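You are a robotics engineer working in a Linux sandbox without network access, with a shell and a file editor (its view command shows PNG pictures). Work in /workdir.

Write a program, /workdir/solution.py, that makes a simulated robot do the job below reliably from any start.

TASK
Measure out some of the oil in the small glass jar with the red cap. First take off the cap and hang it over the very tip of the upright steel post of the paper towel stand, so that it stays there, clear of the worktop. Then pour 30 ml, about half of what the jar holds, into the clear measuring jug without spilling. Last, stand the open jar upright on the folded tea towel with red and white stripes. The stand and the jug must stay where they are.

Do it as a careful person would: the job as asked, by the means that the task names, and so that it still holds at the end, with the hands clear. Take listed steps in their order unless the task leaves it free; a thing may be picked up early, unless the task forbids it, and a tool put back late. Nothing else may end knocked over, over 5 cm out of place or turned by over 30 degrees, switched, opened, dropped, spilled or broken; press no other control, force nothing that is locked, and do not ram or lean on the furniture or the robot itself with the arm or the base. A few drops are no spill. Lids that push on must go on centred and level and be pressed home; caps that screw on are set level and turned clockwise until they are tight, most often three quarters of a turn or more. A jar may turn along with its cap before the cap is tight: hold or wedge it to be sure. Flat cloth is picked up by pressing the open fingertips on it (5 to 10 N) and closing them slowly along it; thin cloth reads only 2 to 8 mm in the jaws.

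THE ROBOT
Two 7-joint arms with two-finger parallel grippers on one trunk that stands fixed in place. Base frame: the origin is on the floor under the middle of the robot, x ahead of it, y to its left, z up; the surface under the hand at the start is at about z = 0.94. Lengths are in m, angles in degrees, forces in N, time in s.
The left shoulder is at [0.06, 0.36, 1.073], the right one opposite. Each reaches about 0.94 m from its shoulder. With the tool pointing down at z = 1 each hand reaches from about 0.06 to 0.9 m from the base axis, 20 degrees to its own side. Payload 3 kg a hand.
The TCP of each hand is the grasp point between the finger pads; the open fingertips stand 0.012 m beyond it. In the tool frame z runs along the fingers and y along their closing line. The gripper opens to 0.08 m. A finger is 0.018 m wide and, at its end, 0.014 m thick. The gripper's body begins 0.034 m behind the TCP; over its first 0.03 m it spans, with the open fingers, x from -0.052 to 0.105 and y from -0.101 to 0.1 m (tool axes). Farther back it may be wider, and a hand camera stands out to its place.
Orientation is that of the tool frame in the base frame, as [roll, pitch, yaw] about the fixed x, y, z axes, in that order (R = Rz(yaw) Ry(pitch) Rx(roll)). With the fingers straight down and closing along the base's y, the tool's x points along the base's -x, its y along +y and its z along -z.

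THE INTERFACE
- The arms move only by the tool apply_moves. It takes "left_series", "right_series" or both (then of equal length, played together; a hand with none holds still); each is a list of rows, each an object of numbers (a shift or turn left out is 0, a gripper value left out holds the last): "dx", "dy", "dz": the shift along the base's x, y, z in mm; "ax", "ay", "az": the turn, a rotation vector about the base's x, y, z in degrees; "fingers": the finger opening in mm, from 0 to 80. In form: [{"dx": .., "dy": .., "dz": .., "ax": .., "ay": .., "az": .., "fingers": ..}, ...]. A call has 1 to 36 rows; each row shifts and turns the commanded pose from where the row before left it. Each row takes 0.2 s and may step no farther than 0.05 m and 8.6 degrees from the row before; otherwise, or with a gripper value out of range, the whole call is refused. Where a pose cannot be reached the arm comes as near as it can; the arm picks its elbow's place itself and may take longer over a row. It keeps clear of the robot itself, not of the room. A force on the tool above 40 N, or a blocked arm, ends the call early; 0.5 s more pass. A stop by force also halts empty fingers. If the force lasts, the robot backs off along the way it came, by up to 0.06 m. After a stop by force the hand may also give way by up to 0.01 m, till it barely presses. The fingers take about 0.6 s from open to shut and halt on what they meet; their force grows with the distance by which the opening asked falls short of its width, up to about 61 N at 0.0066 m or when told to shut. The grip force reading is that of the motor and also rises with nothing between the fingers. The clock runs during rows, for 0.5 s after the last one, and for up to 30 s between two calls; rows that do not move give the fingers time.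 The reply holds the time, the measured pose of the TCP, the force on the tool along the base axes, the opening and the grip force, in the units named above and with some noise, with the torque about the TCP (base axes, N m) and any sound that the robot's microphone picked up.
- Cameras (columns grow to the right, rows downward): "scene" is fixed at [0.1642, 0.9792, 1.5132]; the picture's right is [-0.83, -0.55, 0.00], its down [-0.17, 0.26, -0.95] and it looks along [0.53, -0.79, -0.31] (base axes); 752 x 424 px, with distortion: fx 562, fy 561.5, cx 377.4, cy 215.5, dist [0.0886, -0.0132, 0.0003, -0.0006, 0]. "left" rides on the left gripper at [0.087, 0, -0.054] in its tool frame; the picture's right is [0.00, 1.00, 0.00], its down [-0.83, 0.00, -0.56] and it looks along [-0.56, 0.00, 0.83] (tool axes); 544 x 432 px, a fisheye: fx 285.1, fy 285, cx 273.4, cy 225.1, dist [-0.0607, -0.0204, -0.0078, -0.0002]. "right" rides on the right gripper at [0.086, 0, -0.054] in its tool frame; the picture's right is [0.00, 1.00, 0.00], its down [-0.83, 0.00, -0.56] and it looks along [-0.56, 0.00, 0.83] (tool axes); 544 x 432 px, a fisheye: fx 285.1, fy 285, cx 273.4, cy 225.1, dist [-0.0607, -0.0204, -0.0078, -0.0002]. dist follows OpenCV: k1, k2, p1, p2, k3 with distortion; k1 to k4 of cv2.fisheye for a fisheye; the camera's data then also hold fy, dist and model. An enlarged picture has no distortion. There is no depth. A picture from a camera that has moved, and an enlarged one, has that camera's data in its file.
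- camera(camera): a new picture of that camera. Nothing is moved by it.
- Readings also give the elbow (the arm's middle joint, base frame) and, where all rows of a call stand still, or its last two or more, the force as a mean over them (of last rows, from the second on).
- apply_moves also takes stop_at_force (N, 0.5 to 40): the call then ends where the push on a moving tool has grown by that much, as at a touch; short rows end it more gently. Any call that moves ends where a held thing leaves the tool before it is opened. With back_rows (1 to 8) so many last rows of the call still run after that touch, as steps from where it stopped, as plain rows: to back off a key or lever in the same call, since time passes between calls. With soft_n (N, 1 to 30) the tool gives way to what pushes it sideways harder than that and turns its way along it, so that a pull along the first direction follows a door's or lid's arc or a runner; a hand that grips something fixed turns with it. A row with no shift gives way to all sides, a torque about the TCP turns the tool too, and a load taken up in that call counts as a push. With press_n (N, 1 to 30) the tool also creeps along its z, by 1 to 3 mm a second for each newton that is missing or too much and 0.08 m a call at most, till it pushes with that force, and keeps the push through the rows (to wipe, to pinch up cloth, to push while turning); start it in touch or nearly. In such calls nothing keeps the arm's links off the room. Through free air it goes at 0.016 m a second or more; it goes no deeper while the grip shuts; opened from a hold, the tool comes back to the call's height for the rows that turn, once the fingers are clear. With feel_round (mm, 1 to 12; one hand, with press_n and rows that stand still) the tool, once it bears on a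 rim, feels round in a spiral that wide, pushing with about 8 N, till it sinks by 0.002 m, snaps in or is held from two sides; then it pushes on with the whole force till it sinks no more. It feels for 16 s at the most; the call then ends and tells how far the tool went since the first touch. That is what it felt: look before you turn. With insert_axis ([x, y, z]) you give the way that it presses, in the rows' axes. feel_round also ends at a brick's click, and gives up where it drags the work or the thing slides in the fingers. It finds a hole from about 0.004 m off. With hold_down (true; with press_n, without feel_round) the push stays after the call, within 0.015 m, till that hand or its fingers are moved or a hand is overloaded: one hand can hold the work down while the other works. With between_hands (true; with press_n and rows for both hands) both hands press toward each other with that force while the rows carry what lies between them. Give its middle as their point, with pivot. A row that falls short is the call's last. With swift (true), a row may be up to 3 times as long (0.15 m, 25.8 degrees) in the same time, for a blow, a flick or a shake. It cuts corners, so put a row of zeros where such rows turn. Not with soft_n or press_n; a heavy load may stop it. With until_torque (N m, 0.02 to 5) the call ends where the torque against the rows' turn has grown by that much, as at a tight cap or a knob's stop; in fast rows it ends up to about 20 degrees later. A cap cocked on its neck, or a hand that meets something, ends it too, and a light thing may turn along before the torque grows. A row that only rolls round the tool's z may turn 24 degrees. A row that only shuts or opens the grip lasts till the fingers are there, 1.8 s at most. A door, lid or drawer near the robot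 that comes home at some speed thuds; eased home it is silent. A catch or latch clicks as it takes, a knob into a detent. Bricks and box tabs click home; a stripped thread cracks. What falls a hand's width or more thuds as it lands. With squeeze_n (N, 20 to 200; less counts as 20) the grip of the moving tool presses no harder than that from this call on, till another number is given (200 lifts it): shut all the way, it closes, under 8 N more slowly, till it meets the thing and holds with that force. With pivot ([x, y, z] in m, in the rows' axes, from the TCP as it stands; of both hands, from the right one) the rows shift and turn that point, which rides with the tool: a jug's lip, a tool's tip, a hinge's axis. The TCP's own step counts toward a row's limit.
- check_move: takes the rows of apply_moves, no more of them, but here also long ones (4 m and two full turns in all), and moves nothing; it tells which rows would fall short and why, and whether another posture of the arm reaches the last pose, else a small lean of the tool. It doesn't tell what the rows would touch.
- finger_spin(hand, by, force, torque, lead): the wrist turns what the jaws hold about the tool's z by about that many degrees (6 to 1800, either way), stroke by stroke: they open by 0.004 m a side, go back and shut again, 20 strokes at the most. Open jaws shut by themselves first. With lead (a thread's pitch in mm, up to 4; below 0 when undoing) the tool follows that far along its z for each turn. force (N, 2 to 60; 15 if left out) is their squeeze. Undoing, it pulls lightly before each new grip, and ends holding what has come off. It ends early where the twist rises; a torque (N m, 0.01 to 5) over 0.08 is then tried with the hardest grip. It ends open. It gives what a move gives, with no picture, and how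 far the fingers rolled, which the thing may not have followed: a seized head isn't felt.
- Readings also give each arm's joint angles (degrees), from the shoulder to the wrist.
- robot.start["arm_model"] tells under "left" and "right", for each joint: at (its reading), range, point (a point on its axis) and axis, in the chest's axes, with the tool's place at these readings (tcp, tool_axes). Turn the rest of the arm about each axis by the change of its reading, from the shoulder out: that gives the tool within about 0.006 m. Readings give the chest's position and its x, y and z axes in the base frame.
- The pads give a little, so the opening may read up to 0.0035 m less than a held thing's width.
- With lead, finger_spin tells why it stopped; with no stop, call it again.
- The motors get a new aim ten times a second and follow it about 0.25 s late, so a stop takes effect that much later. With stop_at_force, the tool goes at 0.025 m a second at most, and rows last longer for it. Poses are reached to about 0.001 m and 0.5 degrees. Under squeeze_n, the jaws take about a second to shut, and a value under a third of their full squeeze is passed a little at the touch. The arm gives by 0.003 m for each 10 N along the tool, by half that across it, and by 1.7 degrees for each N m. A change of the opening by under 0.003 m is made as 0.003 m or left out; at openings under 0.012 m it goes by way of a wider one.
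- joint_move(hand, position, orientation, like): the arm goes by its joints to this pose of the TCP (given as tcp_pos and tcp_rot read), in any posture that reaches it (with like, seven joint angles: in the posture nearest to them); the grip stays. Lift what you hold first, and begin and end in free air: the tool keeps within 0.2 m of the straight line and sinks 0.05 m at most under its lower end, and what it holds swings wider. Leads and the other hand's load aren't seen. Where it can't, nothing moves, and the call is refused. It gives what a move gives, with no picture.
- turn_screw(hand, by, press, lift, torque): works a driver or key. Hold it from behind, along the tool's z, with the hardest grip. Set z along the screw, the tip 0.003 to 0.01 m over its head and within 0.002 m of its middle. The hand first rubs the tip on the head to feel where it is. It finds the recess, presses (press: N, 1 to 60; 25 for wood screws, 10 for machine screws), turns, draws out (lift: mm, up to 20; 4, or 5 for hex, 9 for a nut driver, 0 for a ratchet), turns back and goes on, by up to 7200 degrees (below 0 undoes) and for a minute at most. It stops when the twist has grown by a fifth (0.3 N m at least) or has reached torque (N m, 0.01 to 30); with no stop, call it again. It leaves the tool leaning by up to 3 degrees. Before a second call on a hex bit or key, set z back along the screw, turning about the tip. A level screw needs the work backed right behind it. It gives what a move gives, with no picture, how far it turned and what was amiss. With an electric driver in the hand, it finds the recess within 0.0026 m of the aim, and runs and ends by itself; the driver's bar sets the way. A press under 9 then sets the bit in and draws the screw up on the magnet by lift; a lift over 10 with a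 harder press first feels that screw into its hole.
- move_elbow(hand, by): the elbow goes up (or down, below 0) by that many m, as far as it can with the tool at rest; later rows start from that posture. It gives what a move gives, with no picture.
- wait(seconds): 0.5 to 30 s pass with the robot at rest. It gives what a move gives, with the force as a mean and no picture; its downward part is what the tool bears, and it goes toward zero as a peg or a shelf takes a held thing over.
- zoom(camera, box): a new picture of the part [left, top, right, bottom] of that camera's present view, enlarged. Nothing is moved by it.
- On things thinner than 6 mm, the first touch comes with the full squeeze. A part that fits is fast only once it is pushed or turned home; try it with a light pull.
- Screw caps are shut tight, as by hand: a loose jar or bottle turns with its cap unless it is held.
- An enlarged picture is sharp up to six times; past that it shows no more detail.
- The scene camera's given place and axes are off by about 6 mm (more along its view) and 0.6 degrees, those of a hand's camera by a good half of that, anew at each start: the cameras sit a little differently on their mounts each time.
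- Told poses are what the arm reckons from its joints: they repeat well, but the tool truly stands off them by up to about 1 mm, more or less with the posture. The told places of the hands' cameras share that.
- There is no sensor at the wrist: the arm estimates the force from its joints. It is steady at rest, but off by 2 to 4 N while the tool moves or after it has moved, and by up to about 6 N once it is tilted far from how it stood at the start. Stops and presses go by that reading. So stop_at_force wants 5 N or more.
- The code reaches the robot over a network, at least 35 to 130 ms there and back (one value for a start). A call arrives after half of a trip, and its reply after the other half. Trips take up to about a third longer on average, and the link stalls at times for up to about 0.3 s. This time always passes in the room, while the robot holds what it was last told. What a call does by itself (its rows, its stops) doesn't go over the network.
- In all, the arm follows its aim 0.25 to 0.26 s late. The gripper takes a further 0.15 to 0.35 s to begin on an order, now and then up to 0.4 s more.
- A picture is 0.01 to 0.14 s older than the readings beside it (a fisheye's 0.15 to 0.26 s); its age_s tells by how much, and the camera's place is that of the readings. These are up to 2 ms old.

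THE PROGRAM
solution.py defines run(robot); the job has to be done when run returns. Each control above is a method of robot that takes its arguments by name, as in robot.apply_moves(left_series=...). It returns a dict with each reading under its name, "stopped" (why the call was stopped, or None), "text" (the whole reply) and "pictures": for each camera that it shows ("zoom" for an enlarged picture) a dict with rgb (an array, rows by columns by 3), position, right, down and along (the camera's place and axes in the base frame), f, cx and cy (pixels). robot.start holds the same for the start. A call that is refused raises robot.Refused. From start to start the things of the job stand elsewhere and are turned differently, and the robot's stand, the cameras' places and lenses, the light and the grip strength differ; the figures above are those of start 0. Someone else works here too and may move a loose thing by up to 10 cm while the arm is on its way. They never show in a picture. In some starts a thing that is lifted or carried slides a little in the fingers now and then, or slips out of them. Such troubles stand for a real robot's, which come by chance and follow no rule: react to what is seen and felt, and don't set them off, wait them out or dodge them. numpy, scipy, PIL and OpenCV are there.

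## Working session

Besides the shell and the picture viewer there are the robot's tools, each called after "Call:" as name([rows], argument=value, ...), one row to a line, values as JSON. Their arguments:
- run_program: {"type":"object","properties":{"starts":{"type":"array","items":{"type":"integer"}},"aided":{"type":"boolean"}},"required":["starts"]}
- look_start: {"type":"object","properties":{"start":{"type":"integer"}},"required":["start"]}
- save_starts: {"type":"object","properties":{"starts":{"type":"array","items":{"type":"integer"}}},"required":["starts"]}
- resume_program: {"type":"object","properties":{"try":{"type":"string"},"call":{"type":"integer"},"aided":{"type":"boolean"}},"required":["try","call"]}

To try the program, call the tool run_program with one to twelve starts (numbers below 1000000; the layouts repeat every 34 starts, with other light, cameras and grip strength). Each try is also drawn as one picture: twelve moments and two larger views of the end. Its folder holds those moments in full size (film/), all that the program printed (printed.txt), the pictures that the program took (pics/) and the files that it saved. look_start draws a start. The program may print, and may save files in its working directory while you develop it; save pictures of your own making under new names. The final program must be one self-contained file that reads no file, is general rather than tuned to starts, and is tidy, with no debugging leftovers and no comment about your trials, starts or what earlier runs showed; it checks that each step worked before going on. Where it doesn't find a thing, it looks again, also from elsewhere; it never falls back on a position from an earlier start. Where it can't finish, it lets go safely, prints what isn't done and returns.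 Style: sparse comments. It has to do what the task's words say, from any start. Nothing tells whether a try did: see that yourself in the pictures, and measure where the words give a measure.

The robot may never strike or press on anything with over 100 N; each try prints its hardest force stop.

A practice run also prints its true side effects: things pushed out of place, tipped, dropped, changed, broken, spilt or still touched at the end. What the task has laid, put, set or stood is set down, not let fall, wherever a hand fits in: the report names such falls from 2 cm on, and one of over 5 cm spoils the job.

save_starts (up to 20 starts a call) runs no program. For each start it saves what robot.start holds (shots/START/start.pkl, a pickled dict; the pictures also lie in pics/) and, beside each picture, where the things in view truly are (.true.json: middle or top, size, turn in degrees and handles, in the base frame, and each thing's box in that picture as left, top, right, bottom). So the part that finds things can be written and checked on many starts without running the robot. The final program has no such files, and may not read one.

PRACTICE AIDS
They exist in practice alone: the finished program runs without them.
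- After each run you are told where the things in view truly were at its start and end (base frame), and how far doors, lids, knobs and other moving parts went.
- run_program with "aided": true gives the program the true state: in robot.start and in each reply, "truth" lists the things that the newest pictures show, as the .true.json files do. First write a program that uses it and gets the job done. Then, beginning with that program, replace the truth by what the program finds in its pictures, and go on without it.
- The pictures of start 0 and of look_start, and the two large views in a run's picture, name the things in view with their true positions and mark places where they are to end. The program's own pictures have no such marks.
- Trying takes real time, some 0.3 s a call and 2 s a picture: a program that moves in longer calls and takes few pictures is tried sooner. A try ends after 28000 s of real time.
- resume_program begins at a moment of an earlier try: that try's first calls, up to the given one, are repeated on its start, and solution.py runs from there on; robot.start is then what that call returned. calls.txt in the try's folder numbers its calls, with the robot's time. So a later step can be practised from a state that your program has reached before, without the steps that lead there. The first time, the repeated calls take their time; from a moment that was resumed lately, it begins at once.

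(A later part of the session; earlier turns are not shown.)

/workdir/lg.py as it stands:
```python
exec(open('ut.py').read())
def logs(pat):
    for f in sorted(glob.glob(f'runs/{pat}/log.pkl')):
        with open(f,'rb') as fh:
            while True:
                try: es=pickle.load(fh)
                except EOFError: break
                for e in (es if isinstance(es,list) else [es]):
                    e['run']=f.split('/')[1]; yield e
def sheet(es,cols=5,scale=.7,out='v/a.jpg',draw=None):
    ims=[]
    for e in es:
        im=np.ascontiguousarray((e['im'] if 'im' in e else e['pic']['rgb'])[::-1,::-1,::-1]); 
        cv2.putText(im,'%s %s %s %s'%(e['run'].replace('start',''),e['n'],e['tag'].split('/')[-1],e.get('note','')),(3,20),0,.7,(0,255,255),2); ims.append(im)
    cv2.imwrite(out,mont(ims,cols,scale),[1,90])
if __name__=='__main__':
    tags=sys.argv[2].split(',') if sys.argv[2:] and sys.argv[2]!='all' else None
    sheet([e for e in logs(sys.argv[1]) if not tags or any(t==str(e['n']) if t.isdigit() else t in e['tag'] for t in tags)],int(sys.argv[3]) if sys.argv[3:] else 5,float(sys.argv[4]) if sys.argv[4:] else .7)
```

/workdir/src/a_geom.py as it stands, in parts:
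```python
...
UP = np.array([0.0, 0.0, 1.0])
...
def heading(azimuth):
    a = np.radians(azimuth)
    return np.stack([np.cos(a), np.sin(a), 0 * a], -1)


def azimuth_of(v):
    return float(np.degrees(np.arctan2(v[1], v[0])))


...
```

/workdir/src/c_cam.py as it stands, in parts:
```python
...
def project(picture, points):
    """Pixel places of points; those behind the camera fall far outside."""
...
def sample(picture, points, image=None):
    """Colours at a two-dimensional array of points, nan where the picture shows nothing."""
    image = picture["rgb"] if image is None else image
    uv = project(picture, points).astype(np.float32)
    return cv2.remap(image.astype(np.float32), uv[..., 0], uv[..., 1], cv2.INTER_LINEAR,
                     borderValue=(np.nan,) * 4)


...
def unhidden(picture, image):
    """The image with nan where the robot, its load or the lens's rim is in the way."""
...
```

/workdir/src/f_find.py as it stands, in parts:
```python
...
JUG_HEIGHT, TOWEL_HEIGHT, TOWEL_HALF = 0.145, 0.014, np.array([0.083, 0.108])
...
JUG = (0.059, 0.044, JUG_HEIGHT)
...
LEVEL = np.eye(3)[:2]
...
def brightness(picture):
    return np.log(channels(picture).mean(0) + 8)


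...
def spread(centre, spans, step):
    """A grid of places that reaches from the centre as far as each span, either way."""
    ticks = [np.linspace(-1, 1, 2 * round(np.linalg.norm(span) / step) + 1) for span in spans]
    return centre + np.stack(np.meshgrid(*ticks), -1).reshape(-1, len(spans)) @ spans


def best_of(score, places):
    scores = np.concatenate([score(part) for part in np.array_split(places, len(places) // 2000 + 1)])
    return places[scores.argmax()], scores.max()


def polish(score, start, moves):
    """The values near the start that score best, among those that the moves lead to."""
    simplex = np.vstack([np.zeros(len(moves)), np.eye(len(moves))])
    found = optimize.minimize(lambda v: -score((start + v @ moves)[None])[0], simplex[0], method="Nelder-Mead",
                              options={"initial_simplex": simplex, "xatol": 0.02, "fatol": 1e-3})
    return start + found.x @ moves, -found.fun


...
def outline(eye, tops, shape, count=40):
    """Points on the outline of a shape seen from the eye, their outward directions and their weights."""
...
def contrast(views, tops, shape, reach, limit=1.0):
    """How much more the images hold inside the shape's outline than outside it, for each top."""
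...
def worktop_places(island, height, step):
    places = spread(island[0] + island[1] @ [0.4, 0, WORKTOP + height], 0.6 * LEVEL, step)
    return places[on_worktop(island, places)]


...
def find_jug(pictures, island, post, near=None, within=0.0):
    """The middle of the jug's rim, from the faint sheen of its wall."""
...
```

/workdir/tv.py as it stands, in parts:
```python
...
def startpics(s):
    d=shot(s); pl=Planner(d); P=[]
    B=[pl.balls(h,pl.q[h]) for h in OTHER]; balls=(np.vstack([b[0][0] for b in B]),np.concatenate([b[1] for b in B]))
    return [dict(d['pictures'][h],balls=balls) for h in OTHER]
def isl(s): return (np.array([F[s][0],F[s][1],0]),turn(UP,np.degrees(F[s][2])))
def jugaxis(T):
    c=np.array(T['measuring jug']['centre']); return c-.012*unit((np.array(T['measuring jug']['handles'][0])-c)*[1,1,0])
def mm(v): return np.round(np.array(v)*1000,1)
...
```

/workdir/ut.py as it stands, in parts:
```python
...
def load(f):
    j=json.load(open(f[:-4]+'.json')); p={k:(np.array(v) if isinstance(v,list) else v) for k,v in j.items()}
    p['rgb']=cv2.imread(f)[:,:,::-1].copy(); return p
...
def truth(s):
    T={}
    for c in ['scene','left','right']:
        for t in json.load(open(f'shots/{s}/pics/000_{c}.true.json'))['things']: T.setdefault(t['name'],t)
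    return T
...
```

View /workdir/v/a.jpg

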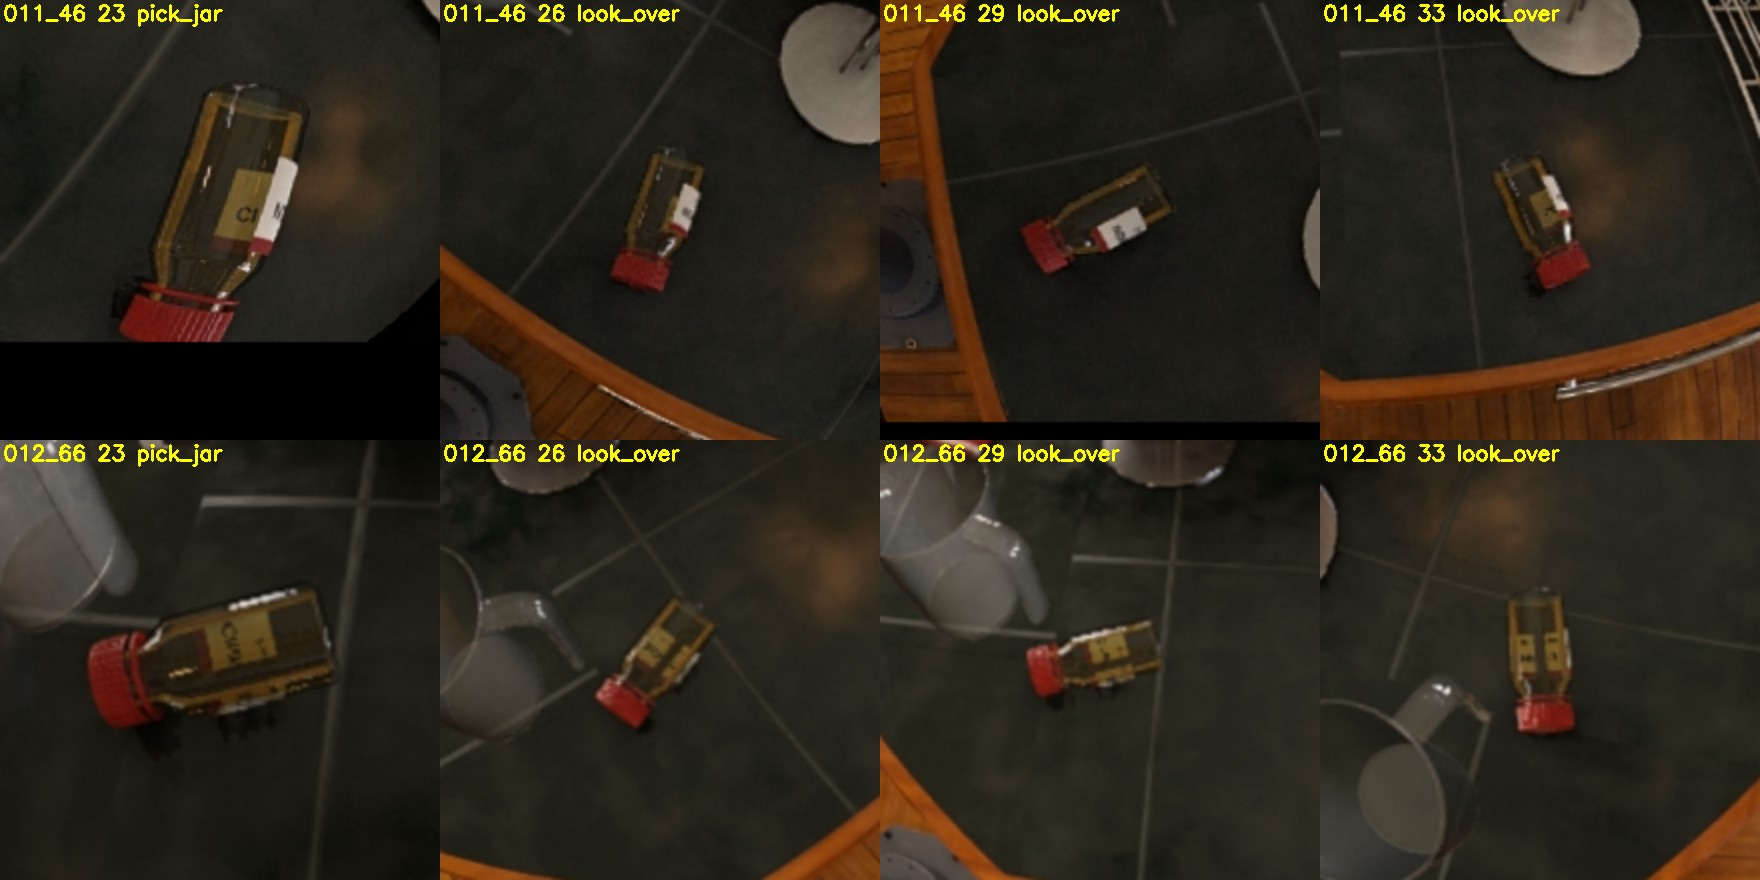

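```bash
cd /workdir; cat > /tmp/j1.py <<'P'
exec(open('tv.py').read())
def feats(pictures,places):
    views = [(picture, unhidden(picture, brightness(picture))) for picture in pictures]
    def part(f): return np.concatenate([f(p) for p in np.array_split(places,len(places)//2000+1)])
    wall=part(lambda p:contrast(views,p,JUG,.004,.12))
    base=part(lambda p:contrast(views,p-(JUG_HEIGHT-.005)*UP,(.042,.042,.002),.004,.12))
    rin=part(lambda p:contrast(views,p,(.0615,.0615,.001),.003,.12)); rout=part(lambda p:contrast(views,p,(.0555,.0555,.001),.003,.12))
    return np.array([wall,base,rin,rout])
D=[]
def add(name,pics,island,T):
    ax=np.r_[jugaxis(T)[:2],1.085]; post=np.r_[T['paper towel stand']['centre'][:2],1.254]
    places=worktop_places(island,JUG_HEIGHT,.005); places=places[np.linalg.norm((places-post)[:,:2],axis=1)>.11]
    D.append((name,feats(pics,places).astype(np.float32),np.linalg.norm(places-ax,axis=1).astype(np.float32)))
for pat in ('011_*','012_*'):
  for e in logs(pat):
    if 'look_over' in e['tag'] or 'jug_stayed' in e['tag'] and e['n']<100: add(e['run'][-2:]+e['tag'][-6:],[e['pic']],e['island'],e['T'])
for s in range(34): add('s%d'%s,startpics(s),isl(s),truth(s))
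pickle.dump(D,open('/tmp/jug.pkl','wb'))
P
OMP_NUM_THREADS=1 python3 /tmp/j1.py; cat > /tmp/j2.py <<'P'
import pickle,numpy as np
D=pickle.load(open('/tmp/jug.pkl','rb'))
W=[(1,0,0,0),(.5,.5,0,0),(.6,.4,0,0),(.4,.3,.3,0),(.4,.3,.15,-.15),(.5,.3,.2,-.2)]
for kind in ('k_over','stayed','s'):
  print(kind)
  for w in W:
    r=[]
    for n,f,d in D:
        if (n.endswith(kind) if kind!='s' else n[0]=='s'):
            s=np.array(w)@f; r.append((s[d<.012].max(),s[d>.03].max()))
    r=np.array(r); print(w,'true min/q10/med',np.quantile(r[:,0],[0,.1,.5]).round(2),'false max/q90/med',np.quantile(r[:,1],[1,.9,.5]).round(2),'margin',np.quantile(r[:,0]-r[:,1],[0,.1,.5]).round(2))
P
python3 /tmp/j2.py
```

```text
k_over
(1, 0, 0, 0) true min/q10/med [0.32 0.34 0.47] false max/q90/med [0.67 0.61 0.53] margin [-0.29 -0.2  -0.06]
(0.5, 0.5, 0, 0) true min/q10/med [0.41 0.44 0.51] false max/q90/med [0.65 0.6  0.51] margin [-0.09 -0.07  0.01]
(0.6, 0.4, 0, 0) true min/q10/med [0.37 0.41 0.5 ] false max/q90/med [0.61 0.58 0.5 ] margin [-0.12 -0.1   0.  ]
(0.4, 0.3, 0.3, 0) true min/q10/med [0.37 0.41 0.53] false max/q90/med [0.59 0.49 0.42] margin [-0.06 -0.04  0.11]
(0.4, 0.3, 0.15, -0.15) true min/q10/med [0.31 0.35 0.43] false max/q90/med [0.46 0.39 0.36] margin [-0.03 -0.01  0.07]
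(0.5, 0.3, 0.2, -0.2) true min/q10/med [0.33 0.4  0.53] false max/q90/med [0.54 0.46 0.41] margin [-0.05 -0.02  0.1 ]
stayed
(1, 0, 0, 0) true min/q10/med [0.63 0.71 0.81] false max/q90/med [0.78 0.77 0.71] margin [-0.13 -0.07  0.15]
(0.5, 0.5, 0, 0) true min/q10/med [0.67 0.7  0.77] false max/q90/med [0.65 0.64 0.6 ] margin [0.04 0.04 0.17]
(0.6, 0.4, 0, 0) true min/q10/med [0.69 0.71 0.8 ] false max/q90/med [0.66 0.65 0.6 ] margin [0.06 0.06 0.19]
(0.4, 0.3, 0.3, 0) true min/q10/med [0.53 0.56 0.69] false max/q90/med [0.57 0.55 0.52] margin [-0.04  0.01  0.19]
(0.4, 0.3, 0.15, -0.15) true min/q10/med [0.47 0.5  0.63] false max/q90/med [0.46 0.46 0.42] margin [0.01 0.05 0.22]
(0.5, 0.3, 0.2, -0.2) true min/q10/med [0.53 0.57 0.74] false max/q90/med [0.54 0.53 0.48] margin [-0.01  0.04  0.29]
s
(1, 0, 0, 0) true min/q10/med [0.41 0.49 0.64] false max/q90/med [0.51 0.45 0.4 ] margin [-0.01  0.13  0.21]
(0.5, 0.5, 0, 0) true min/q10/med [0.39 0.45 0.58] false max/q90/med [0.48 0.45 0.4 ] margin [-0.01  0.05  0.16]
(0.6, 0.4, 0, 0) true min/q10/med [0.39 0.46 0.58] false max/q90/med [0.45 0.44 0.38] margin [0.01 0.09 0.18]
(0.4, 0.3, 0.3, 0) true min/q10/med [0.35 0.4  0.5 ] false max/q90/med [0.47 0.35 0.32] margin [0.02 0.09 0.16]
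(0.4, 0.3, 0.15, -0.15) true min/q10/med [0.29 0.37 0.44] false max/q90/med [0.34 0.32 0.28] margin [-0.05  0.09  0.16]
(0.5, 0.3, 0.2, -0.2) true min/q10/med [0.33 0.44 0.52] false max/q90/med [0.39 0.36 0.32] margin [-0.06  0.12  0.21]
```

```bash
cd /workdir; cat > /tmp/j3.py <<'P'
exec(open('tv.py').read())
es=[]
for pat in ('011_*','012_*'):
  for e in logs(pat):
    if e['tag']=='survey/look_over':
        p=e['pic']; T=e['T']; ax=np.r_[jugaxis(T)[:2],1.085]; post=np.r_[T['paper towel stand']['centre'][:2],1.254]
        b=brightness(p); im=np.clip((b-np.log(25))/1.4,0,1)*255; im=np.dstack([im]*3).astype(np.uint8)
        top,f=find_jug([p],e['island'],post)
        for t,c in((top,(255,0,0)),):
            pts,_,w=outline(p['position'],t[None],JUG)
            for u,v in project(p,pts[0][w[0]>0]).astype(int): cv2.circle(im,(int(u),int(v)),1,c,-1)
        e['im']=im; e['note']='%.2f'%f; es.append(e)
sheet(es[:12],4,.88)
P
python3 /tmp/j3.py
```

```text
(no output)
```

View /workdir/v/a.jpg

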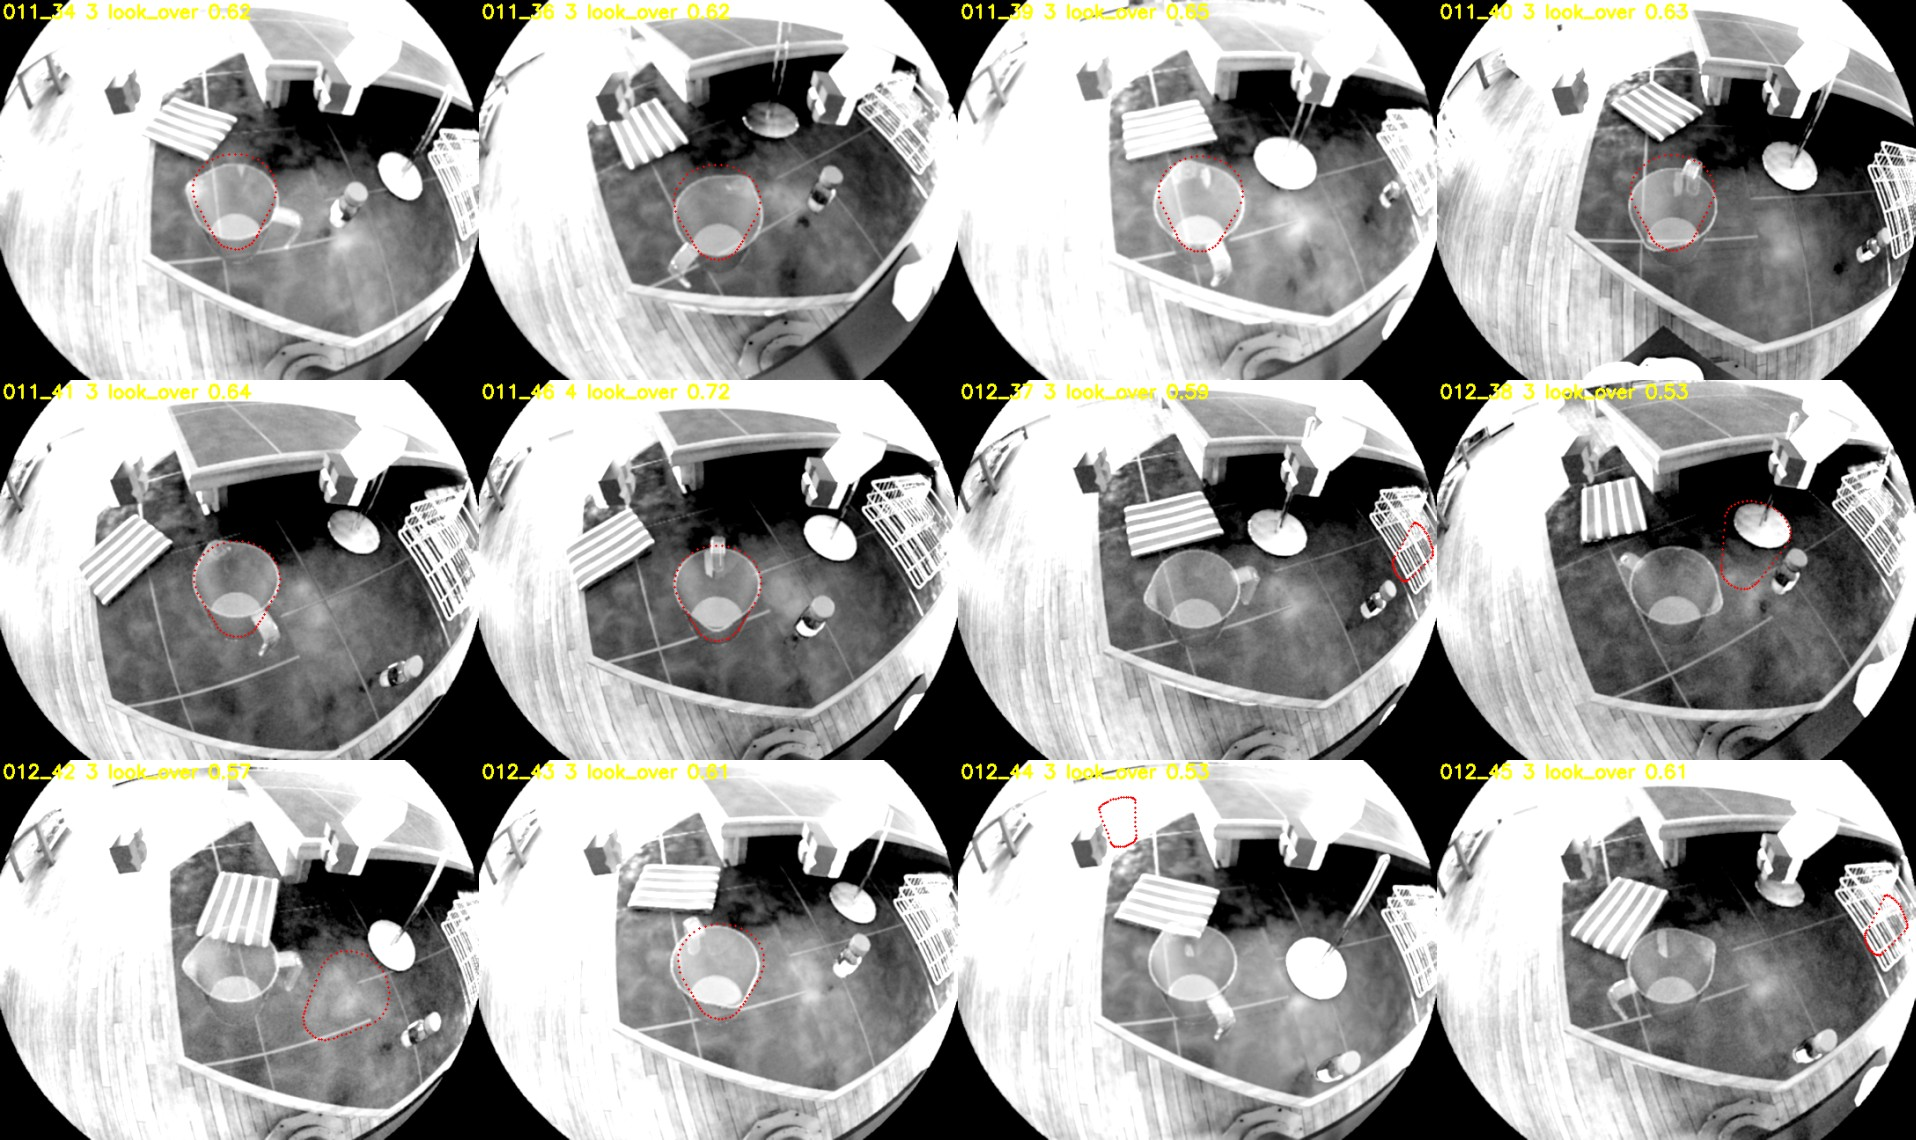

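```bash
cd /workdir; cat > /tmp/j4.py <<'P'
exec(open('tv.py').read())
S=[]
for pat in ('011_*','012_*'):
  for e in logs(pat):
    if 'look_over' in e['tag'] or 'jug_stayed' in e['tag'] and e['n']<100: S.append((e['run'][-2:]+e['tag'][-6:],[e['pic']],e['island'],e['T']))
for s in range(34): S.append(('s%d'%s,startpics(s),isl(s),truth(s)))
pickle.dump(S,open('/tmp/jugS.pkl','wb'))
off=np.arange(-8,8.1,1)/1000
for kind in('k_over','stayed','s'):
  P=[];E=[]
  for n,pics,island,T in S:
    if not (n.endswith(kind) if kind!='s' else n[0]=='s'): continue
    p=pics[0]; ax=np.r_[jugaxis(T)[:2],1.085]; im=unhidden(p,brightness(p))
    hd=azimuth_of(np.array(T['measuring jug']['handles'][0])-ax); sp=heading(hd+np.r_[20:140:5,225:341:5])
    def prof(c,r,o): return sample(p,c[:,None]+(r+o)*sp,im)
    def sc(v):
        r=v[0,3] if v.shape[1]>3 else .058
        c=v[:,:3]; return np.nan_to_num(np.clip((prof(c,r,0)-(prof(c,r,.004)+prof(c,r,-.004))/2)/.15,-1,1)).mean(1)
    c,_=best_of(sc,spread(ax,.012*LEVEL,.001)); v,f=polish(sc,np.r_[c,.058],np.diag([.001,.001,0,.0005])[[0,1,3]])
    E.append(np.r_[mm(v[:2]-ax[:2]),v[3]*1000,f])
    pr=np.array([prof(v[None,:3],v[3],o)[0] for o in off]); P.append(np.nanmedian(pr-pr[-3],1))
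  print(kind,np.median(E,0),np.std(E,0)); print(np.median(P,0).round(2)); print(np.quantile(P,.1,0).round(2))
P
OMP_NUM_THREADS=1 python3 /tmp/j4.py 2>&1 | grep -v Warn
```

```text
k_over [-1.5    -1.4    58.0448  0.9866] [2.6177 5.2465 0.607  0.1119]
[ 0.28  0.27  0.27  0.25  0.26  0.28  0.35  0.4   0.43  0.39  0.26  0.14  0.05  0.01  0.   -0.   -0.01]
[ 0.05  0.05  0.04  0.04  0.06  0.07  0.13  0.2   0.28  0.27  0.15  0.06  0.   -0.    0.   -0.01 -0.02]
stayed [-1.     -0.1    58.2399  0.9559] [1.9603 3.3372 0.6061 0.0673]
[ 0.38  0.39  0.39  0.39  0.38  0.36  0.37  0.42  0.52  0.46  0.32  0.13  0.05  0.01  0.   -0.01 -0.01]
[ 0.03  0.05  0.06  0.07  0.05  0.05  0.08  0.16  0.22  0.19  0.12  0.07  0.03  0.01  0.   -0.02 -0.03]
s [-2.     -1.7    58.3514  0.8257] [4.6185 3.6886 0.7079 0.2177]
[ 0.22  0.21  0.21  0.21  0.23  0.25  0.28  0.32  0.32  0.27  0.22  0.13  0.07  0.03  0.   -0.01 -0.02]
[ 0.02  0.01  0.02  0.02  0.03  0.08  0.14  0.16  0.15  0.14  0.11  0.08  0.04  0.01  0.   -0.03 -0.04]
```

```bash
cd /workdir; cat > /tmp/j5.py <<'P'
exec(open('tv.py').read())
S=pickle.load(open('/tmp/jugS.pkl','rb'))
sp=heading(np.arange(0,360,10))
def variants(pics,places):
    out=0;wt=0
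    for p in pics:
        im=unhidden(p,brightness(p))
        V=[];W=[]
        for c in np.array_split(places,len(places)//4000+1):
            i,on,o,o2=(sample(p,c[:,None]+r*sp,im) for r in (.053,.058,.063,.068))
            cl=lambda x,l:np.nan_to_num(np.clip(x/l,-1,1)).mean(1)
            r1=np.minimum(on-o,on-i+.08)
            r2=r1-np.abs(o-o2)
            r3=np.minimum(on-np.maximum(o,o2),on-i+.08)
            r4=np.minimum(on-o,2*(on-i)+.1)-np.abs(o-o2)
            V.append([cl(r1,.15),cl(r2,.15),cl(r3,.15),cl(r4,.15),np.nan_to_num(np.clip(r2/.12,0,1)).mean(1),np.nan_to_num(np.clip(r4/.12,0,1)).mean(1)]); W.append(np.where(np.isnan(r2),.4,1).mean(1))
        out=out+np.hstack(V); wt=wt+np.hstack(W)
    return out/wt
R={}
t0=time.time()
for n,pics,island,T in S[int(sys.argv[1])::2]:
    ax=np.r_[jugaxis(T)[:2],1.085]; post=np.r_[T['paper towel stand']['centre'][:2],1.254]
    places=worktop_places(island,JUG_HEIGHT,.003); places=places[np.linalg.norm((places-post)[:,:2],axis=1)>.11]
    f=variants(pics,places); d=np.linalg.norm(places-ax,axis=1)
    R[n]=np.array([f[:,d<.015].max(1),f[:,d>.03].max(1),d[f.argmax(1)]])
pickle.dump(R,open('/tmp/jugR%s.pkl'%sys.argv[1],'wb')); print(time.time()-t0,len(R))
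P
export OMP_NUM_THREADS=1; python3 /tmp/j5.py 0 & python3 /tmp/j5.py 1; wait; cat > /tmp/j6.py <<'P'
import pickle,numpy as np
R={**pickle.load(open('/tmp/jugR0.pkl','rb')),**pickle.load(open('/tmp/jugR1.pkl','rb'))}
for kind in ('k_over','stayed','s'):
  print(kind); A=np.array([v for n,v in R.items() if (n.endswith(kind) if kind!='s' else n[0]=='s')])
  for k in range(A.shape[2]):
    r=A[:,:,k]; print(k,'true min/q10/med',np.quantile(r[:,0],[0,.1,.5]).round(2),'false max/q90/med',np.quantile(r[:,1],[1,.9,.5]).round(2),'margin',np.quantile(r[:,0]-r[:,1],[0,.1,.5]).round(2),'err',np.quantile(r[:,2],[.5,.9,1]).round(3))
P
python3 /tmp/j6.py
```

```text
28.034523010253906 35
29.633453607559204 33
k_over
0 true min/q10/med [0.09 0.4  0.66] false max/q90/med [0.32 0.26 0.22] margin [-0.12  0.18  0.44] err [0.005 0.011 0.133]
1 true min/q10/med [-0.3  -0.22  0.22] false max/q90/med [0.19 0.11 0.07] margin [-0.35 -0.31  0.15] err [0.006 0.469 0.583]
2 true min/q10/med [-0.01  0.28  0.61] false max/q90/med [0.32 0.22 0.19] margin [-0.16  0.08  0.44] err [0.005 0.011 0.406]
3 true min/q10/med [-0.21 -0.1   0.39] false max/q90/med [0.21 0.15 0.08] margin [-0.27 -0.19  0.3 ] err [0.005 0.419 0.451]
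4 true min/q10/med [0.22 0.3  0.51] false max/q90/med [0.32 0.28 0.24] margin [-0.02  0.08  0.27] err [0.005 0.01  0.32 ]
5 true min/q10/med [0.25 0.38 0.62] false max/q90/med [0.33 0.29 0.25] margin [0.   0.13 0.38] err [0.004 0.009 0.012]
stayed
0 true min/q10/med [0.42 0.42 0.51] false max/q90/med [0.26 0.23 0.21] margin [0.16 0.2  0.3 ] err [0.004 0.006 0.007]
1 true min/q10/med [-0.28 -0.19 -0.07] false max/q90/med [0.11 0.09 0.05] margin [-0.31 -0.21 -0.14] err [0.303 0.563 0.664]
2 true min/q10/med [0.28 0.31 0.44] false max/q90/med [0.21 0.21 0.16] margin [0.07 0.15 0.28] err [0.004 0.006 0.006]
3 true min/q10/med [-0.15 -0.07  0.02] false max/q90/med [0.13 0.11 0.06] margin [-0.23 -0.15 -0.04] err [0.226 0.436 0.551]
4 true min/q10/med [0.24 0.27 0.38] false max/q90/med [0.27 0.26 0.25] margin [0.   0.03 0.14] err [0.004 0.007 0.01 ]
5 true min/q10/med [0.3  0.33 0.44] false max/q90/med [0.3  0.28 0.26] margin [0.03 0.04 0.18] err [0.004 0.006 0.006]
s
0 true min/q10/med [-0.04  0.    0.17] false max/q90/med [0.14 0.14 0.12] margin [-0.16 -0.11  0.04] err [0.008 0.34  0.426]
1 true min/q10/med [-0.52 -0.45 -0.28] false max/q90/med [ 0.01  0.01 -0.01] margin [-0.51 -0.46 -0.26] err [0.57  0.639 0.659]
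2 true min/q10/med [-0.13 -0.07  0.1 ] false max/q90/med [0.11 0.09 0.07] margin [-0.2  -0.15  0.02] err [0.008 0.405 0.557]
3 true min/q10/med [-0.55 -0.5  -0.26] false max/q90/med [ 0.01  0.   -0.02] margin [-0.53 -0.5  -0.23] err [0.557 0.635 0.659]
4 true min/q10/med [0.04 0.07 0.17] false max/q90/med [0.22 0.2  0.17] margin [-0.14 -0.09 -0.01] err [0.208 0.656 0.768]
5 true min/q10/med [0.04 0.08 0.19] false max/q90/med [0.23 0.22 0.19] margin [-0.15 -0.1   0.  ] err [0.008 0.656 0.714]
```

```bash
cd /workdir; cat > /tmp/j5.py <<'P'
exec(open('tv.py').read())
S=pickle.load(open('/tmp/jugS.pkl','rb'))
sp=heading(np.arange(0,360,10))
def mk(p,dil,rin,rout,bias,lim):
    im=unhidden(p,brightness(p)); top=cv2.dilate(im,np.ones((dil,dil))) if dil else im
    def score(c):
        i,on,o=(sample(p,c[:,None]+r*sp,x) for r,x in ((rin,im),(.058,top),(rout,im)))
        r=np.minimum(on-o,on-i+bias)
        return np.nan_to_num(np.clip(r/lim,-1,1)).mean(1)
    return score
R={}
for n,pics,island,T in S[int(sys.argv[1])::2]:
    if n[0]=='s': continue
    ax=np.r_[jugaxis(T)[:2],1.085]
    places=worktop_places(island,JUG_HEIGHT,.0025); d=np.linalg.norm(places-ax,axis=1); r=[]
    for a in [(0,.053,.063,.08,.15),(0,.052,.065,.08,.15),(0,.052,.065,.04,.1),(0,.053,.063,.04,.1),(0,.052,.065,.15,.15),(0,.052,.065,.08,.08)]:
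        sc=mk(pics[0],*a); f=np.concatenate([sc(c) for c in np.array_split(places,30)])
        t=polish(sc,places[d<.015][f[d<.015].argmax()],.001*LEVEL); b=polish(sc,places[d>.03][f[d>.03].argmax()],.001*LEVEL)
        r.append([t[1],b[1],np.linalg.norm(t[0]-ax),f[d<.015].max()-f[d>.03].max()])
    R[n+str(len(R))+sys.argv[1]]=np.array(r).T
pickle.dump(R,open('/tmp/jugR%s.pkl'%sys.argv[1],'wb'))
P
export OMP_NUM_THREADS=1; python3 /tmp/j5.py 0 & python3 /tmp/j5.py 1; wait; cat > /tmp/j6.py <<'P'
import pickle,numpy as np
R={**pickle.load(open('/tmp/jugR0.pkl','rb')),**pickle.load(open('/tmp/jugR1.pkl','rb'))}
for kind in ('k_over','stayed'):
  print(kind); A=np.array([v for n,v in R.items() if kind in n])
  for k in range(A.shape[2]):
    r=A[:,:,k]; print(k,'true min/q10/med',np.quantile(r[:,0],[0,.1,.25,.5]).round(2),'false max/q90/med',np.quantile(r[:,1],[1,.9,.5]).round(2),'gridmargin',np.quantile(r[:,3],[0,.1,.5]).round(2),'err',np.quantile(r[:,2],[.5,.9,1]).round(3))
print([(n,v[0,1].round(2)) for n,v in R.items() if v[0,1]<.6])
P
python3 /tmp/j6.py
```

```text
k_over
0 true min/q10/med [0.17 0.46 0.54 0.68] false max/q90/med [0.3  0.26 0.24] gridmargin [-0.11  0.18  0.43] err [0.005 0.011 0.015]
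1 true min/q10/med [0.21 0.46 0.59 0.68] false max/q90/med [0.35 0.32 0.28] gridmargin [-0.13  0.15  0.37] err [0.004 0.01  0.015]
2 true min/q10/med [0.12 0.43 0.56 0.67] false max/q90/med [0.36 0.3  0.25] gridmargin [-0.13  0.14  0.36] err [0.005 0.011 0.015]
3 true min/q10/med [0.07 0.46 0.56 0.66] false max/q90/med [0.26 0.24 0.2 ] gridmargin [-0.11  0.17  0.43] err [0.005 0.01  0.015]
4 true min/q10/med [0.38 0.55 0.66 0.77] false max/q90/med [0.44 0.41 0.37] gridmargin [-0.06  0.14  0.37] err [0.005 0.01  0.015]
5 true min/q10/med [0.24 0.55 0.66 0.76] false max/q90/med [0.5  0.46 0.43] gridmargin [-0.19  0.04  0.32] err [0.005 0.009 0.015]
stayed
0 true min/q10/med [0.43 0.45 0.49 0.54] false max/q90/med [0.28 0.25 0.21] gridmargin [0.15 0.19 0.25] err [0.003 0.006 0.006]
1 true min/q10/med [0.35 0.42 0.45 0.51] false max/q90/med [0.29 0.28 0.26] gridmargin [0.04 0.12 0.24] err [0.004 0.006 0.006]
2 true min/q10/med [0.32 0.41 0.44 0.48] false max/q90/med [0.28 0.23 0.18] gridmargin [0.05 0.15 0.26] err [0.004 0.006 0.006]
3 true min/q10/med [0.39 0.39 0.5  0.54] false max/q90/med [0.23 0.19 0.17] gridmargin [0.13 0.17 0.32] err [0.004 0.006 0.007]
4 true min/q10/med [0.47 0.48 0.53 0.64] false max/q90/med [0.39 0.38 0.35] gridmargin [0.06 0.08 0.26] err [0.004 0.006 0.006]
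5 true min/q10/med [0.43 0.51 0.52 0.61] false max/q90/med [0.42 0.41 0.36] gridmargin [-0.02  0.08  0.23] err [0.004 0.006 0.007]
[('39k_over20', np.float64(0.58)), ('38stayed80', np.float64(0.58)), ('44k_over100', np.float64(0.6)), ('44stayed110', np.float64(0.44)), ('45stayed120', np.float64(0.49)), ('52k_over130', np.float64(0.53)), ('63k_over170', np.float64(0.4)), ('63k_over180', np.float64(0.59)), ('66k_over200', np.float64(0.33)), ('34stayed01', np.float64(0.59)), ('39stayed21', np.float64(0.47)), ('46k_over51', np.float64(0.51)), ('46k_over61', np.float64(0.46)), ('44stayed101', np.float64(0.42)), ('45k_over111', np.float64(0.21)), ('52stayed131', np.float64(0.35)), ('63k_over171', np.float64(0.52)), ('63stayed181', np.float64(0.51)), ('66k_over191', np.float64(0.59))]
```

Call:
save_starts(starts=[40,41,42,43,44,45,46,47,52,53,58,63,66])

```text
shots/40: start.pkl, pics/000_scene.true.json, pics/000_right.true.json, pics/000_left.true.json
shots/41: start.pkl, pics/000_scene.true.json, pics/000_right.true.json, pics/000_left.true.json
shots/42: start.pkl, pics/000_scene.true.json, pics/000_right.true.json, pics/000_left.true.json
shots/43: start.pkl, pics/000_scene.true.json, pics/000_right.true.json, pics/000_left.true.json
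shots/44: start.pkl, pics/000_scene.true.json, pics/000_right.true.json, pics/000_left.true.json
shots/45: start.pkl, pics/000_scene.true.json, pics/000_right.true.json, pics/000_left.true.json
shots/46: start.pkl, pics/000_scene.true.json, pics/000_right.true.json, pics/000_left.true.json
shots/47: start.pkl, pics/000_scene.true.json, pics/000_right.true.json, pics/000_left.true.json
shots/52: start.pkl, pics/000_scene.true.json, pics/000_right.true.json, pics/000_left.true.json
shots/53: start.pkl, pics/000_scene.true.json, pics/000_right.true.json, pics/000_left.true.json
shots/58: start.pkl, pics/000_scene.true.json, pics/000_right.true.json, pics/000_left.true.json
shots/63: start.pkl, pics/000_scene.true.json, pics/000_right.true.json, pics/000_left.true.json
shots/66: start.pkl, pics/000_scene.true.json, pics/000_right.true.json, pics/000_left.true.json
```

```bash
cd /workdir; cat > /tmp/j7.py <<'P'
exec(open('tv.py').read())
sp=heading(np.arange(0,360,10))
def rim(p,im,c,bias=.1,lim=.15):
    i,on,o=(sample(p,c[:,None]+r*sp,im) for r in (.053,.058,.063))
    return np.nan_to_num(np.clip(np.minimum(on-o,on-i+bias)/lim,-1,1)).mean(1)
def sym(p,im,c):
    i,on,o=(sample(p,c[:,None]+r*sp,im) for r in (.053,.058,.063))
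    return np.nan_to_num(np.clip((on-(i+o)/2)/.12,-1,1)).mean(1)
R={}
es=[e for pat in ('011_*','012_*') for e in logs(pat) if 'look_over' in e['tag'] or 'jug_stayed' in e['tag'] and e['n']<100]
for e in es[int(sys.argv[1])::2]:
    s=int(e['run'][-2:]); T=e['T']; ax=np.r_[jugaxis(T)[:2],1.085]; post=np.r_[T['paper towel stand']['centre'][:2],1.254]
    places=worktop_places(e['island'],JUG_HEIGHT,.003); places=places[np.linalg.norm((places-post)[:,:2],axis=1)>.11]; d=np.linalg.norm(places-ax,axis=1)
    F=[]
    for p in ([] if e['tag']!='survey/look_over' else startpics(s))+[e['pic']]:
        im=unhidden(p,brightness(p)); parts=np.array_split(places,30)
        F.append([np.concatenate([f(c) for c in parts]) for f in (lambda c:contrast([(p,im)],c,JUG,.004,.12),lambda c:rim(p,im,c),lambda c:sym(p,im,c),lambda c:contrast([(p,im)],c-(JUG_HEIGHT-.005)*UP,(.042,.042,.002),.004,.12))])
    R[e['run'][-2:]+e['tag']+str(e['n'])]=(np.array(F,np.float16),d.astype(np.float16))
pickle.dump(R,open('/tmp/jugR%s.pkl'%sys.argv[1],'wb'))
P
export OMP_NUM_THREADS=1; python3 /tmp/j7.py 0 & python3 /tmp/j7.py 1; wait; cat > /tmp/j8.py <<'P'
import pickle,numpy as np
R={**pickle.load(open('/tmp/jugR0.pkl','rb')),**pickle.load(open('/tmp/jugR1.pkl','rb'))}
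for kind,sel in (('survey/look',slice(None)),('survey/look',slice(0,2)),('survey/look',slice(2,3)),('search',slice(None)),('stayed',slice(None))):
  print(kind,sel)
  for w in [(1,0,0,0),(0,1,0,0),(0,0,1,0),(.5,.5,0,0),(.5,0,.5,0),(.3,.5,0,.2),(.3,0,.5,.2),(.25,.25,.25,.25)]:
    r=[]
    for n,(F,d) in R.items():
        if kind in n:
            s=np.array(w)@F[sel].astype(float).mean(0); r.append((s[d<.018].max(),s[d>.03].max(),d[s.argmax()]))
    r=np.array(r,float);print('  ',w,'true',np.quantile(r[:,0],[0,.1,.5]).round(2),'false',np.quantile(r[:,1],[1,.9,.5]).round(2),'margin',np.quantile(r[:,0]-r[:,1],[0,.1,.5]).round(2),'err',np.quantile(r[:,2],[.5,.9,1]).round(3))
P
python3 /tmp/j8.py
```

```text
survey/look slice(None, None, None)
   (1, 0, 0, 0) true [0.32 0.45 0.58] false [0.41 0.39 0.37] margin [-0.05  0.09  0.21] err [0.006 0.014 0.617]
   (0, 1, 0, 0) true [-0.04 -0.    0.22] false [0.15 0.13 0.1 ] margin [-0.14 -0.11  0.14] err [0.007 0.224 0.411]
   (0, 0, 1, 0) true [0.17 0.3  0.46] false [0.32 0.3  0.29] margin [-0.11  0.01  0.18] err [0.005 0.137 0.702]
   (0.5, 0.5, 0, 0) true [0.16 0.18 0.35] false [0.21 0.2  0.18] margin [-0.03  0.03  0.17] err [0.006 0.156 0.587]
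   (0.5, 0, 0.5, 0) true [0.25 0.33 0.48] false [0.28 0.25 0.23] margin [0.02 0.07 0.26] err [0.005 0.011 0.012]
   (0.3, 0.5, 0, 0.2) true [0.17 0.2  0.34] false [0.2  0.19 0.17] margin [0.01 0.04 0.17] err [0.006 0.011 0.015]
   (0.3, 0, 0.5, 0.2) true [0.25 0.34 0.46] false [0.32 0.25 0.22] margin [0.04 0.1  0.23] err [0.005 0.011 0.012]
   (0.25, 0.25, 0.25, 0.25) true [0.21 0.25 0.39] false [0.24 0.21 0.18] margin [0.03 0.08 0.2 ] err [0.006 0.012 0.015]
survey/look slice(0, 2, None)
   (1, 0, 0, 0) true [0.39 0.48 0.66] false [0.48 0.46 0.41] margin [-0.01  0.06  0.26] err [0.008 0.015 0.704]
   (0, 1, 0, 0) true [-0.05  0.02  0.19] false [0.16 0.15 0.14] margin [-0.19 -0.12  0.06] err [0.007 0.399 0.447]
   (0, 0, 1, 0) true [0.16 0.28 0.42] false [0.41 0.41 0.37] margin [-0.25 -0.09  0.06] err [0.007 0.569 0.702]
   (0.5, 0.5, 0, 0) true [0.17 0.24 0.37] false [0.23 0.23 0.19] margin [-0.03  0.05  0.18] err [0.007 0.013 0.373]
   (0.5, 0, 0.5, 0) true [0.27 0.36 0.49] false [0.33 0.3  0.27] margin [-0.04  0.09  0.24] err [0.006 0.012 0.43 ]
   (0.3, 0.5, 0, 0.2) true [0.17 0.23 0.34] false [0.24 0.22 0.19] margin [-0.01  0.07  0.16] err [0.007 0.015 0.308]
   (0.3, 0, 0.5, 0.2) true [0.25 0.39 0.45] false [0.37 0.31 0.26] margin [-0.04  0.1   0.21] err [0.006 0.011 0.43 ]
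   (0.25, 0.25, 0.25, 0.25) true [0.21 0.31 0.4 ] false [0.28 0.24 0.21] margin [0.01 0.1  0.18] err [0.005 0.011 0.022]
survey/look slice(2, 3, None)
   (1, 0, 0, 0) true [0.39 0.44 0.5 ] false [0.66 0.59 0.56] margin [-0.17 -0.12 -0.05] err [0.546 0.635 0.657]
   (0, 1, 0, 0) true [0.14 0.44 0.69] false [0.32 0.28 0.25] margin [-0.09  0.18  0.45] err [0.006 0.013 0.133]
   (0, 0, 1, 0) true [0.46 0.59 0.84] false [0.55 0.54 0.46] margin [0.07 0.11 0.32] err [0.005 0.01  0.013]
   (0.5, 0.5, 0, 0) true [0.22 0.27 0.47] false [0.39 0.36 0.31] margin [-0.09 -0.08  0.17] err [0.007 0.178 0.295]
   (0.5, 0, 0.5, 0) true [0.31 0.39 0.55] false [0.43 0.39 0.36] margin [-0.05  0.04  0.18] err [0.005 0.009 0.32 ]
   (0.3, 0.5, 0, 0.2) true [0.24 0.29 0.48] false [0.34 0.3  0.28] margin [-0.05  0.01  0.2 ] err [0.005 0.01  0.191]
   (0.3, 0, 0.5, 0.2) true [0.34 0.42 0.57] false [0.38 0.37 0.33] margin [-0.03  0.09  0.23] err [0.005 0.009 0.32 ]
   (0.25, 0.25, 0.25, 0.25) true [0.32 0.35 0.52] false [0.36 0.3  0.28] margin [0.04 0.07 0.23] err [0.005 0.009 0.012]
search slice(None, None, None)
   (1, 0, 0, 0) true [0.41 0.53 0.68] false [0.69 0.62 0.56] margin [-0.1  -0.03  0.11] err [0.007 0.282 0.63 ]
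   (0, 1, 0, 0) true [0.28 0.39 0.6 ] false [0.29 0.25 0.24] margin [0.06 0.14 0.37] err [0.004 0.011 0.015]
   (0, 0, 1, 0) true [0.58 0.66 0.78] false [0.65 0.62 0.56] margin [0.02 0.1  0.21] err [0.004 0.014 0.015]
   (0.5, 0.5, 0, 0) true [0.43 0.48 0.59] false [0.38 0.37 0.3 ] margin [0.15 0.16 0.24] err [0.004 0.011 0.015]
   (0.5, 0, 0.5, 0) true [0.56 0.59 0.62] false [0.44 0.42 0.37] margin [0.16 0.17 0.25] err [0.004 0.011 0.015]
   (0.3, 0.5, 0, 0.2) true [0.38 0.47 0.54] false [0.33 0.33 0.3 ] margin [0.09 0.17 0.24] err [0.004 0.011 0.015]
   (0.3, 0, 0.5, 0.2) true [0.57 0.58 0.6 ] false [0.42 0.41 0.34] margin [0.17 0.2  0.26] err [0.004 0.011 0.015]
   (0.25, 0.25, 0.25, 0.25) true [0.47 0.53 0.56] false [0.34 0.34 0.3 ] margin [0.13 0.23 0.28] err [0.004 0.011 0.015]
stayed slice(None, None, None)
   (1, 0, 0, 0) true [0.69 0.72 0.82] false [0.8  0.78 0.73] margin [-0.08 -0.06  0.15] err [0.007 0.37  0.379]
   (0, 1, 0, 0) true [0.45 0.46 0.52] false [0.28 0.25 0.22] margin [0.18 0.24 0.33] err [0.004 0.006 0.007]
   (0, 0, 1, 0) true [0.65 0.69 0.82] false [0.44 0.42 0.37] margin [0.24 0.32 0.43] err [0.004 0.007 0.007]
   (0.5, 0.5, 0, 0) true [0.45 0.5  0.62] false [0.39 0.37 0.35] margin [0.1  0.15 0.3 ] err [0.004 0.006 0.007]
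   (0.5, 0, 0.5, 0) true [0.55 0.61 0.77] false [0.43 0.41 0.4 ] margin [0.14 0.2  0.38] err [0.004 0.006 0.007]
   (0.3, 0.5, 0, 0.2) true [0.48 0.56 0.59] false [0.31 0.31 0.3 ] margin [0.17 0.26 0.3 ] err [0.004 0.006 0.007]
   (0.3, 0, 0.5, 0.2) true [0.58 0.66 0.73] false [0.39 0.37 0.35] margin [0.21 0.29 0.4 ] err [0.004 0.006 0.007]
   (0.25, 0.25, 0.25, 0.25) true [0.53 0.62 0.67] false [0.34 0.32 0.31] margin [0.2  0.31 0.37] err [0.004 0.006 0.007]
```

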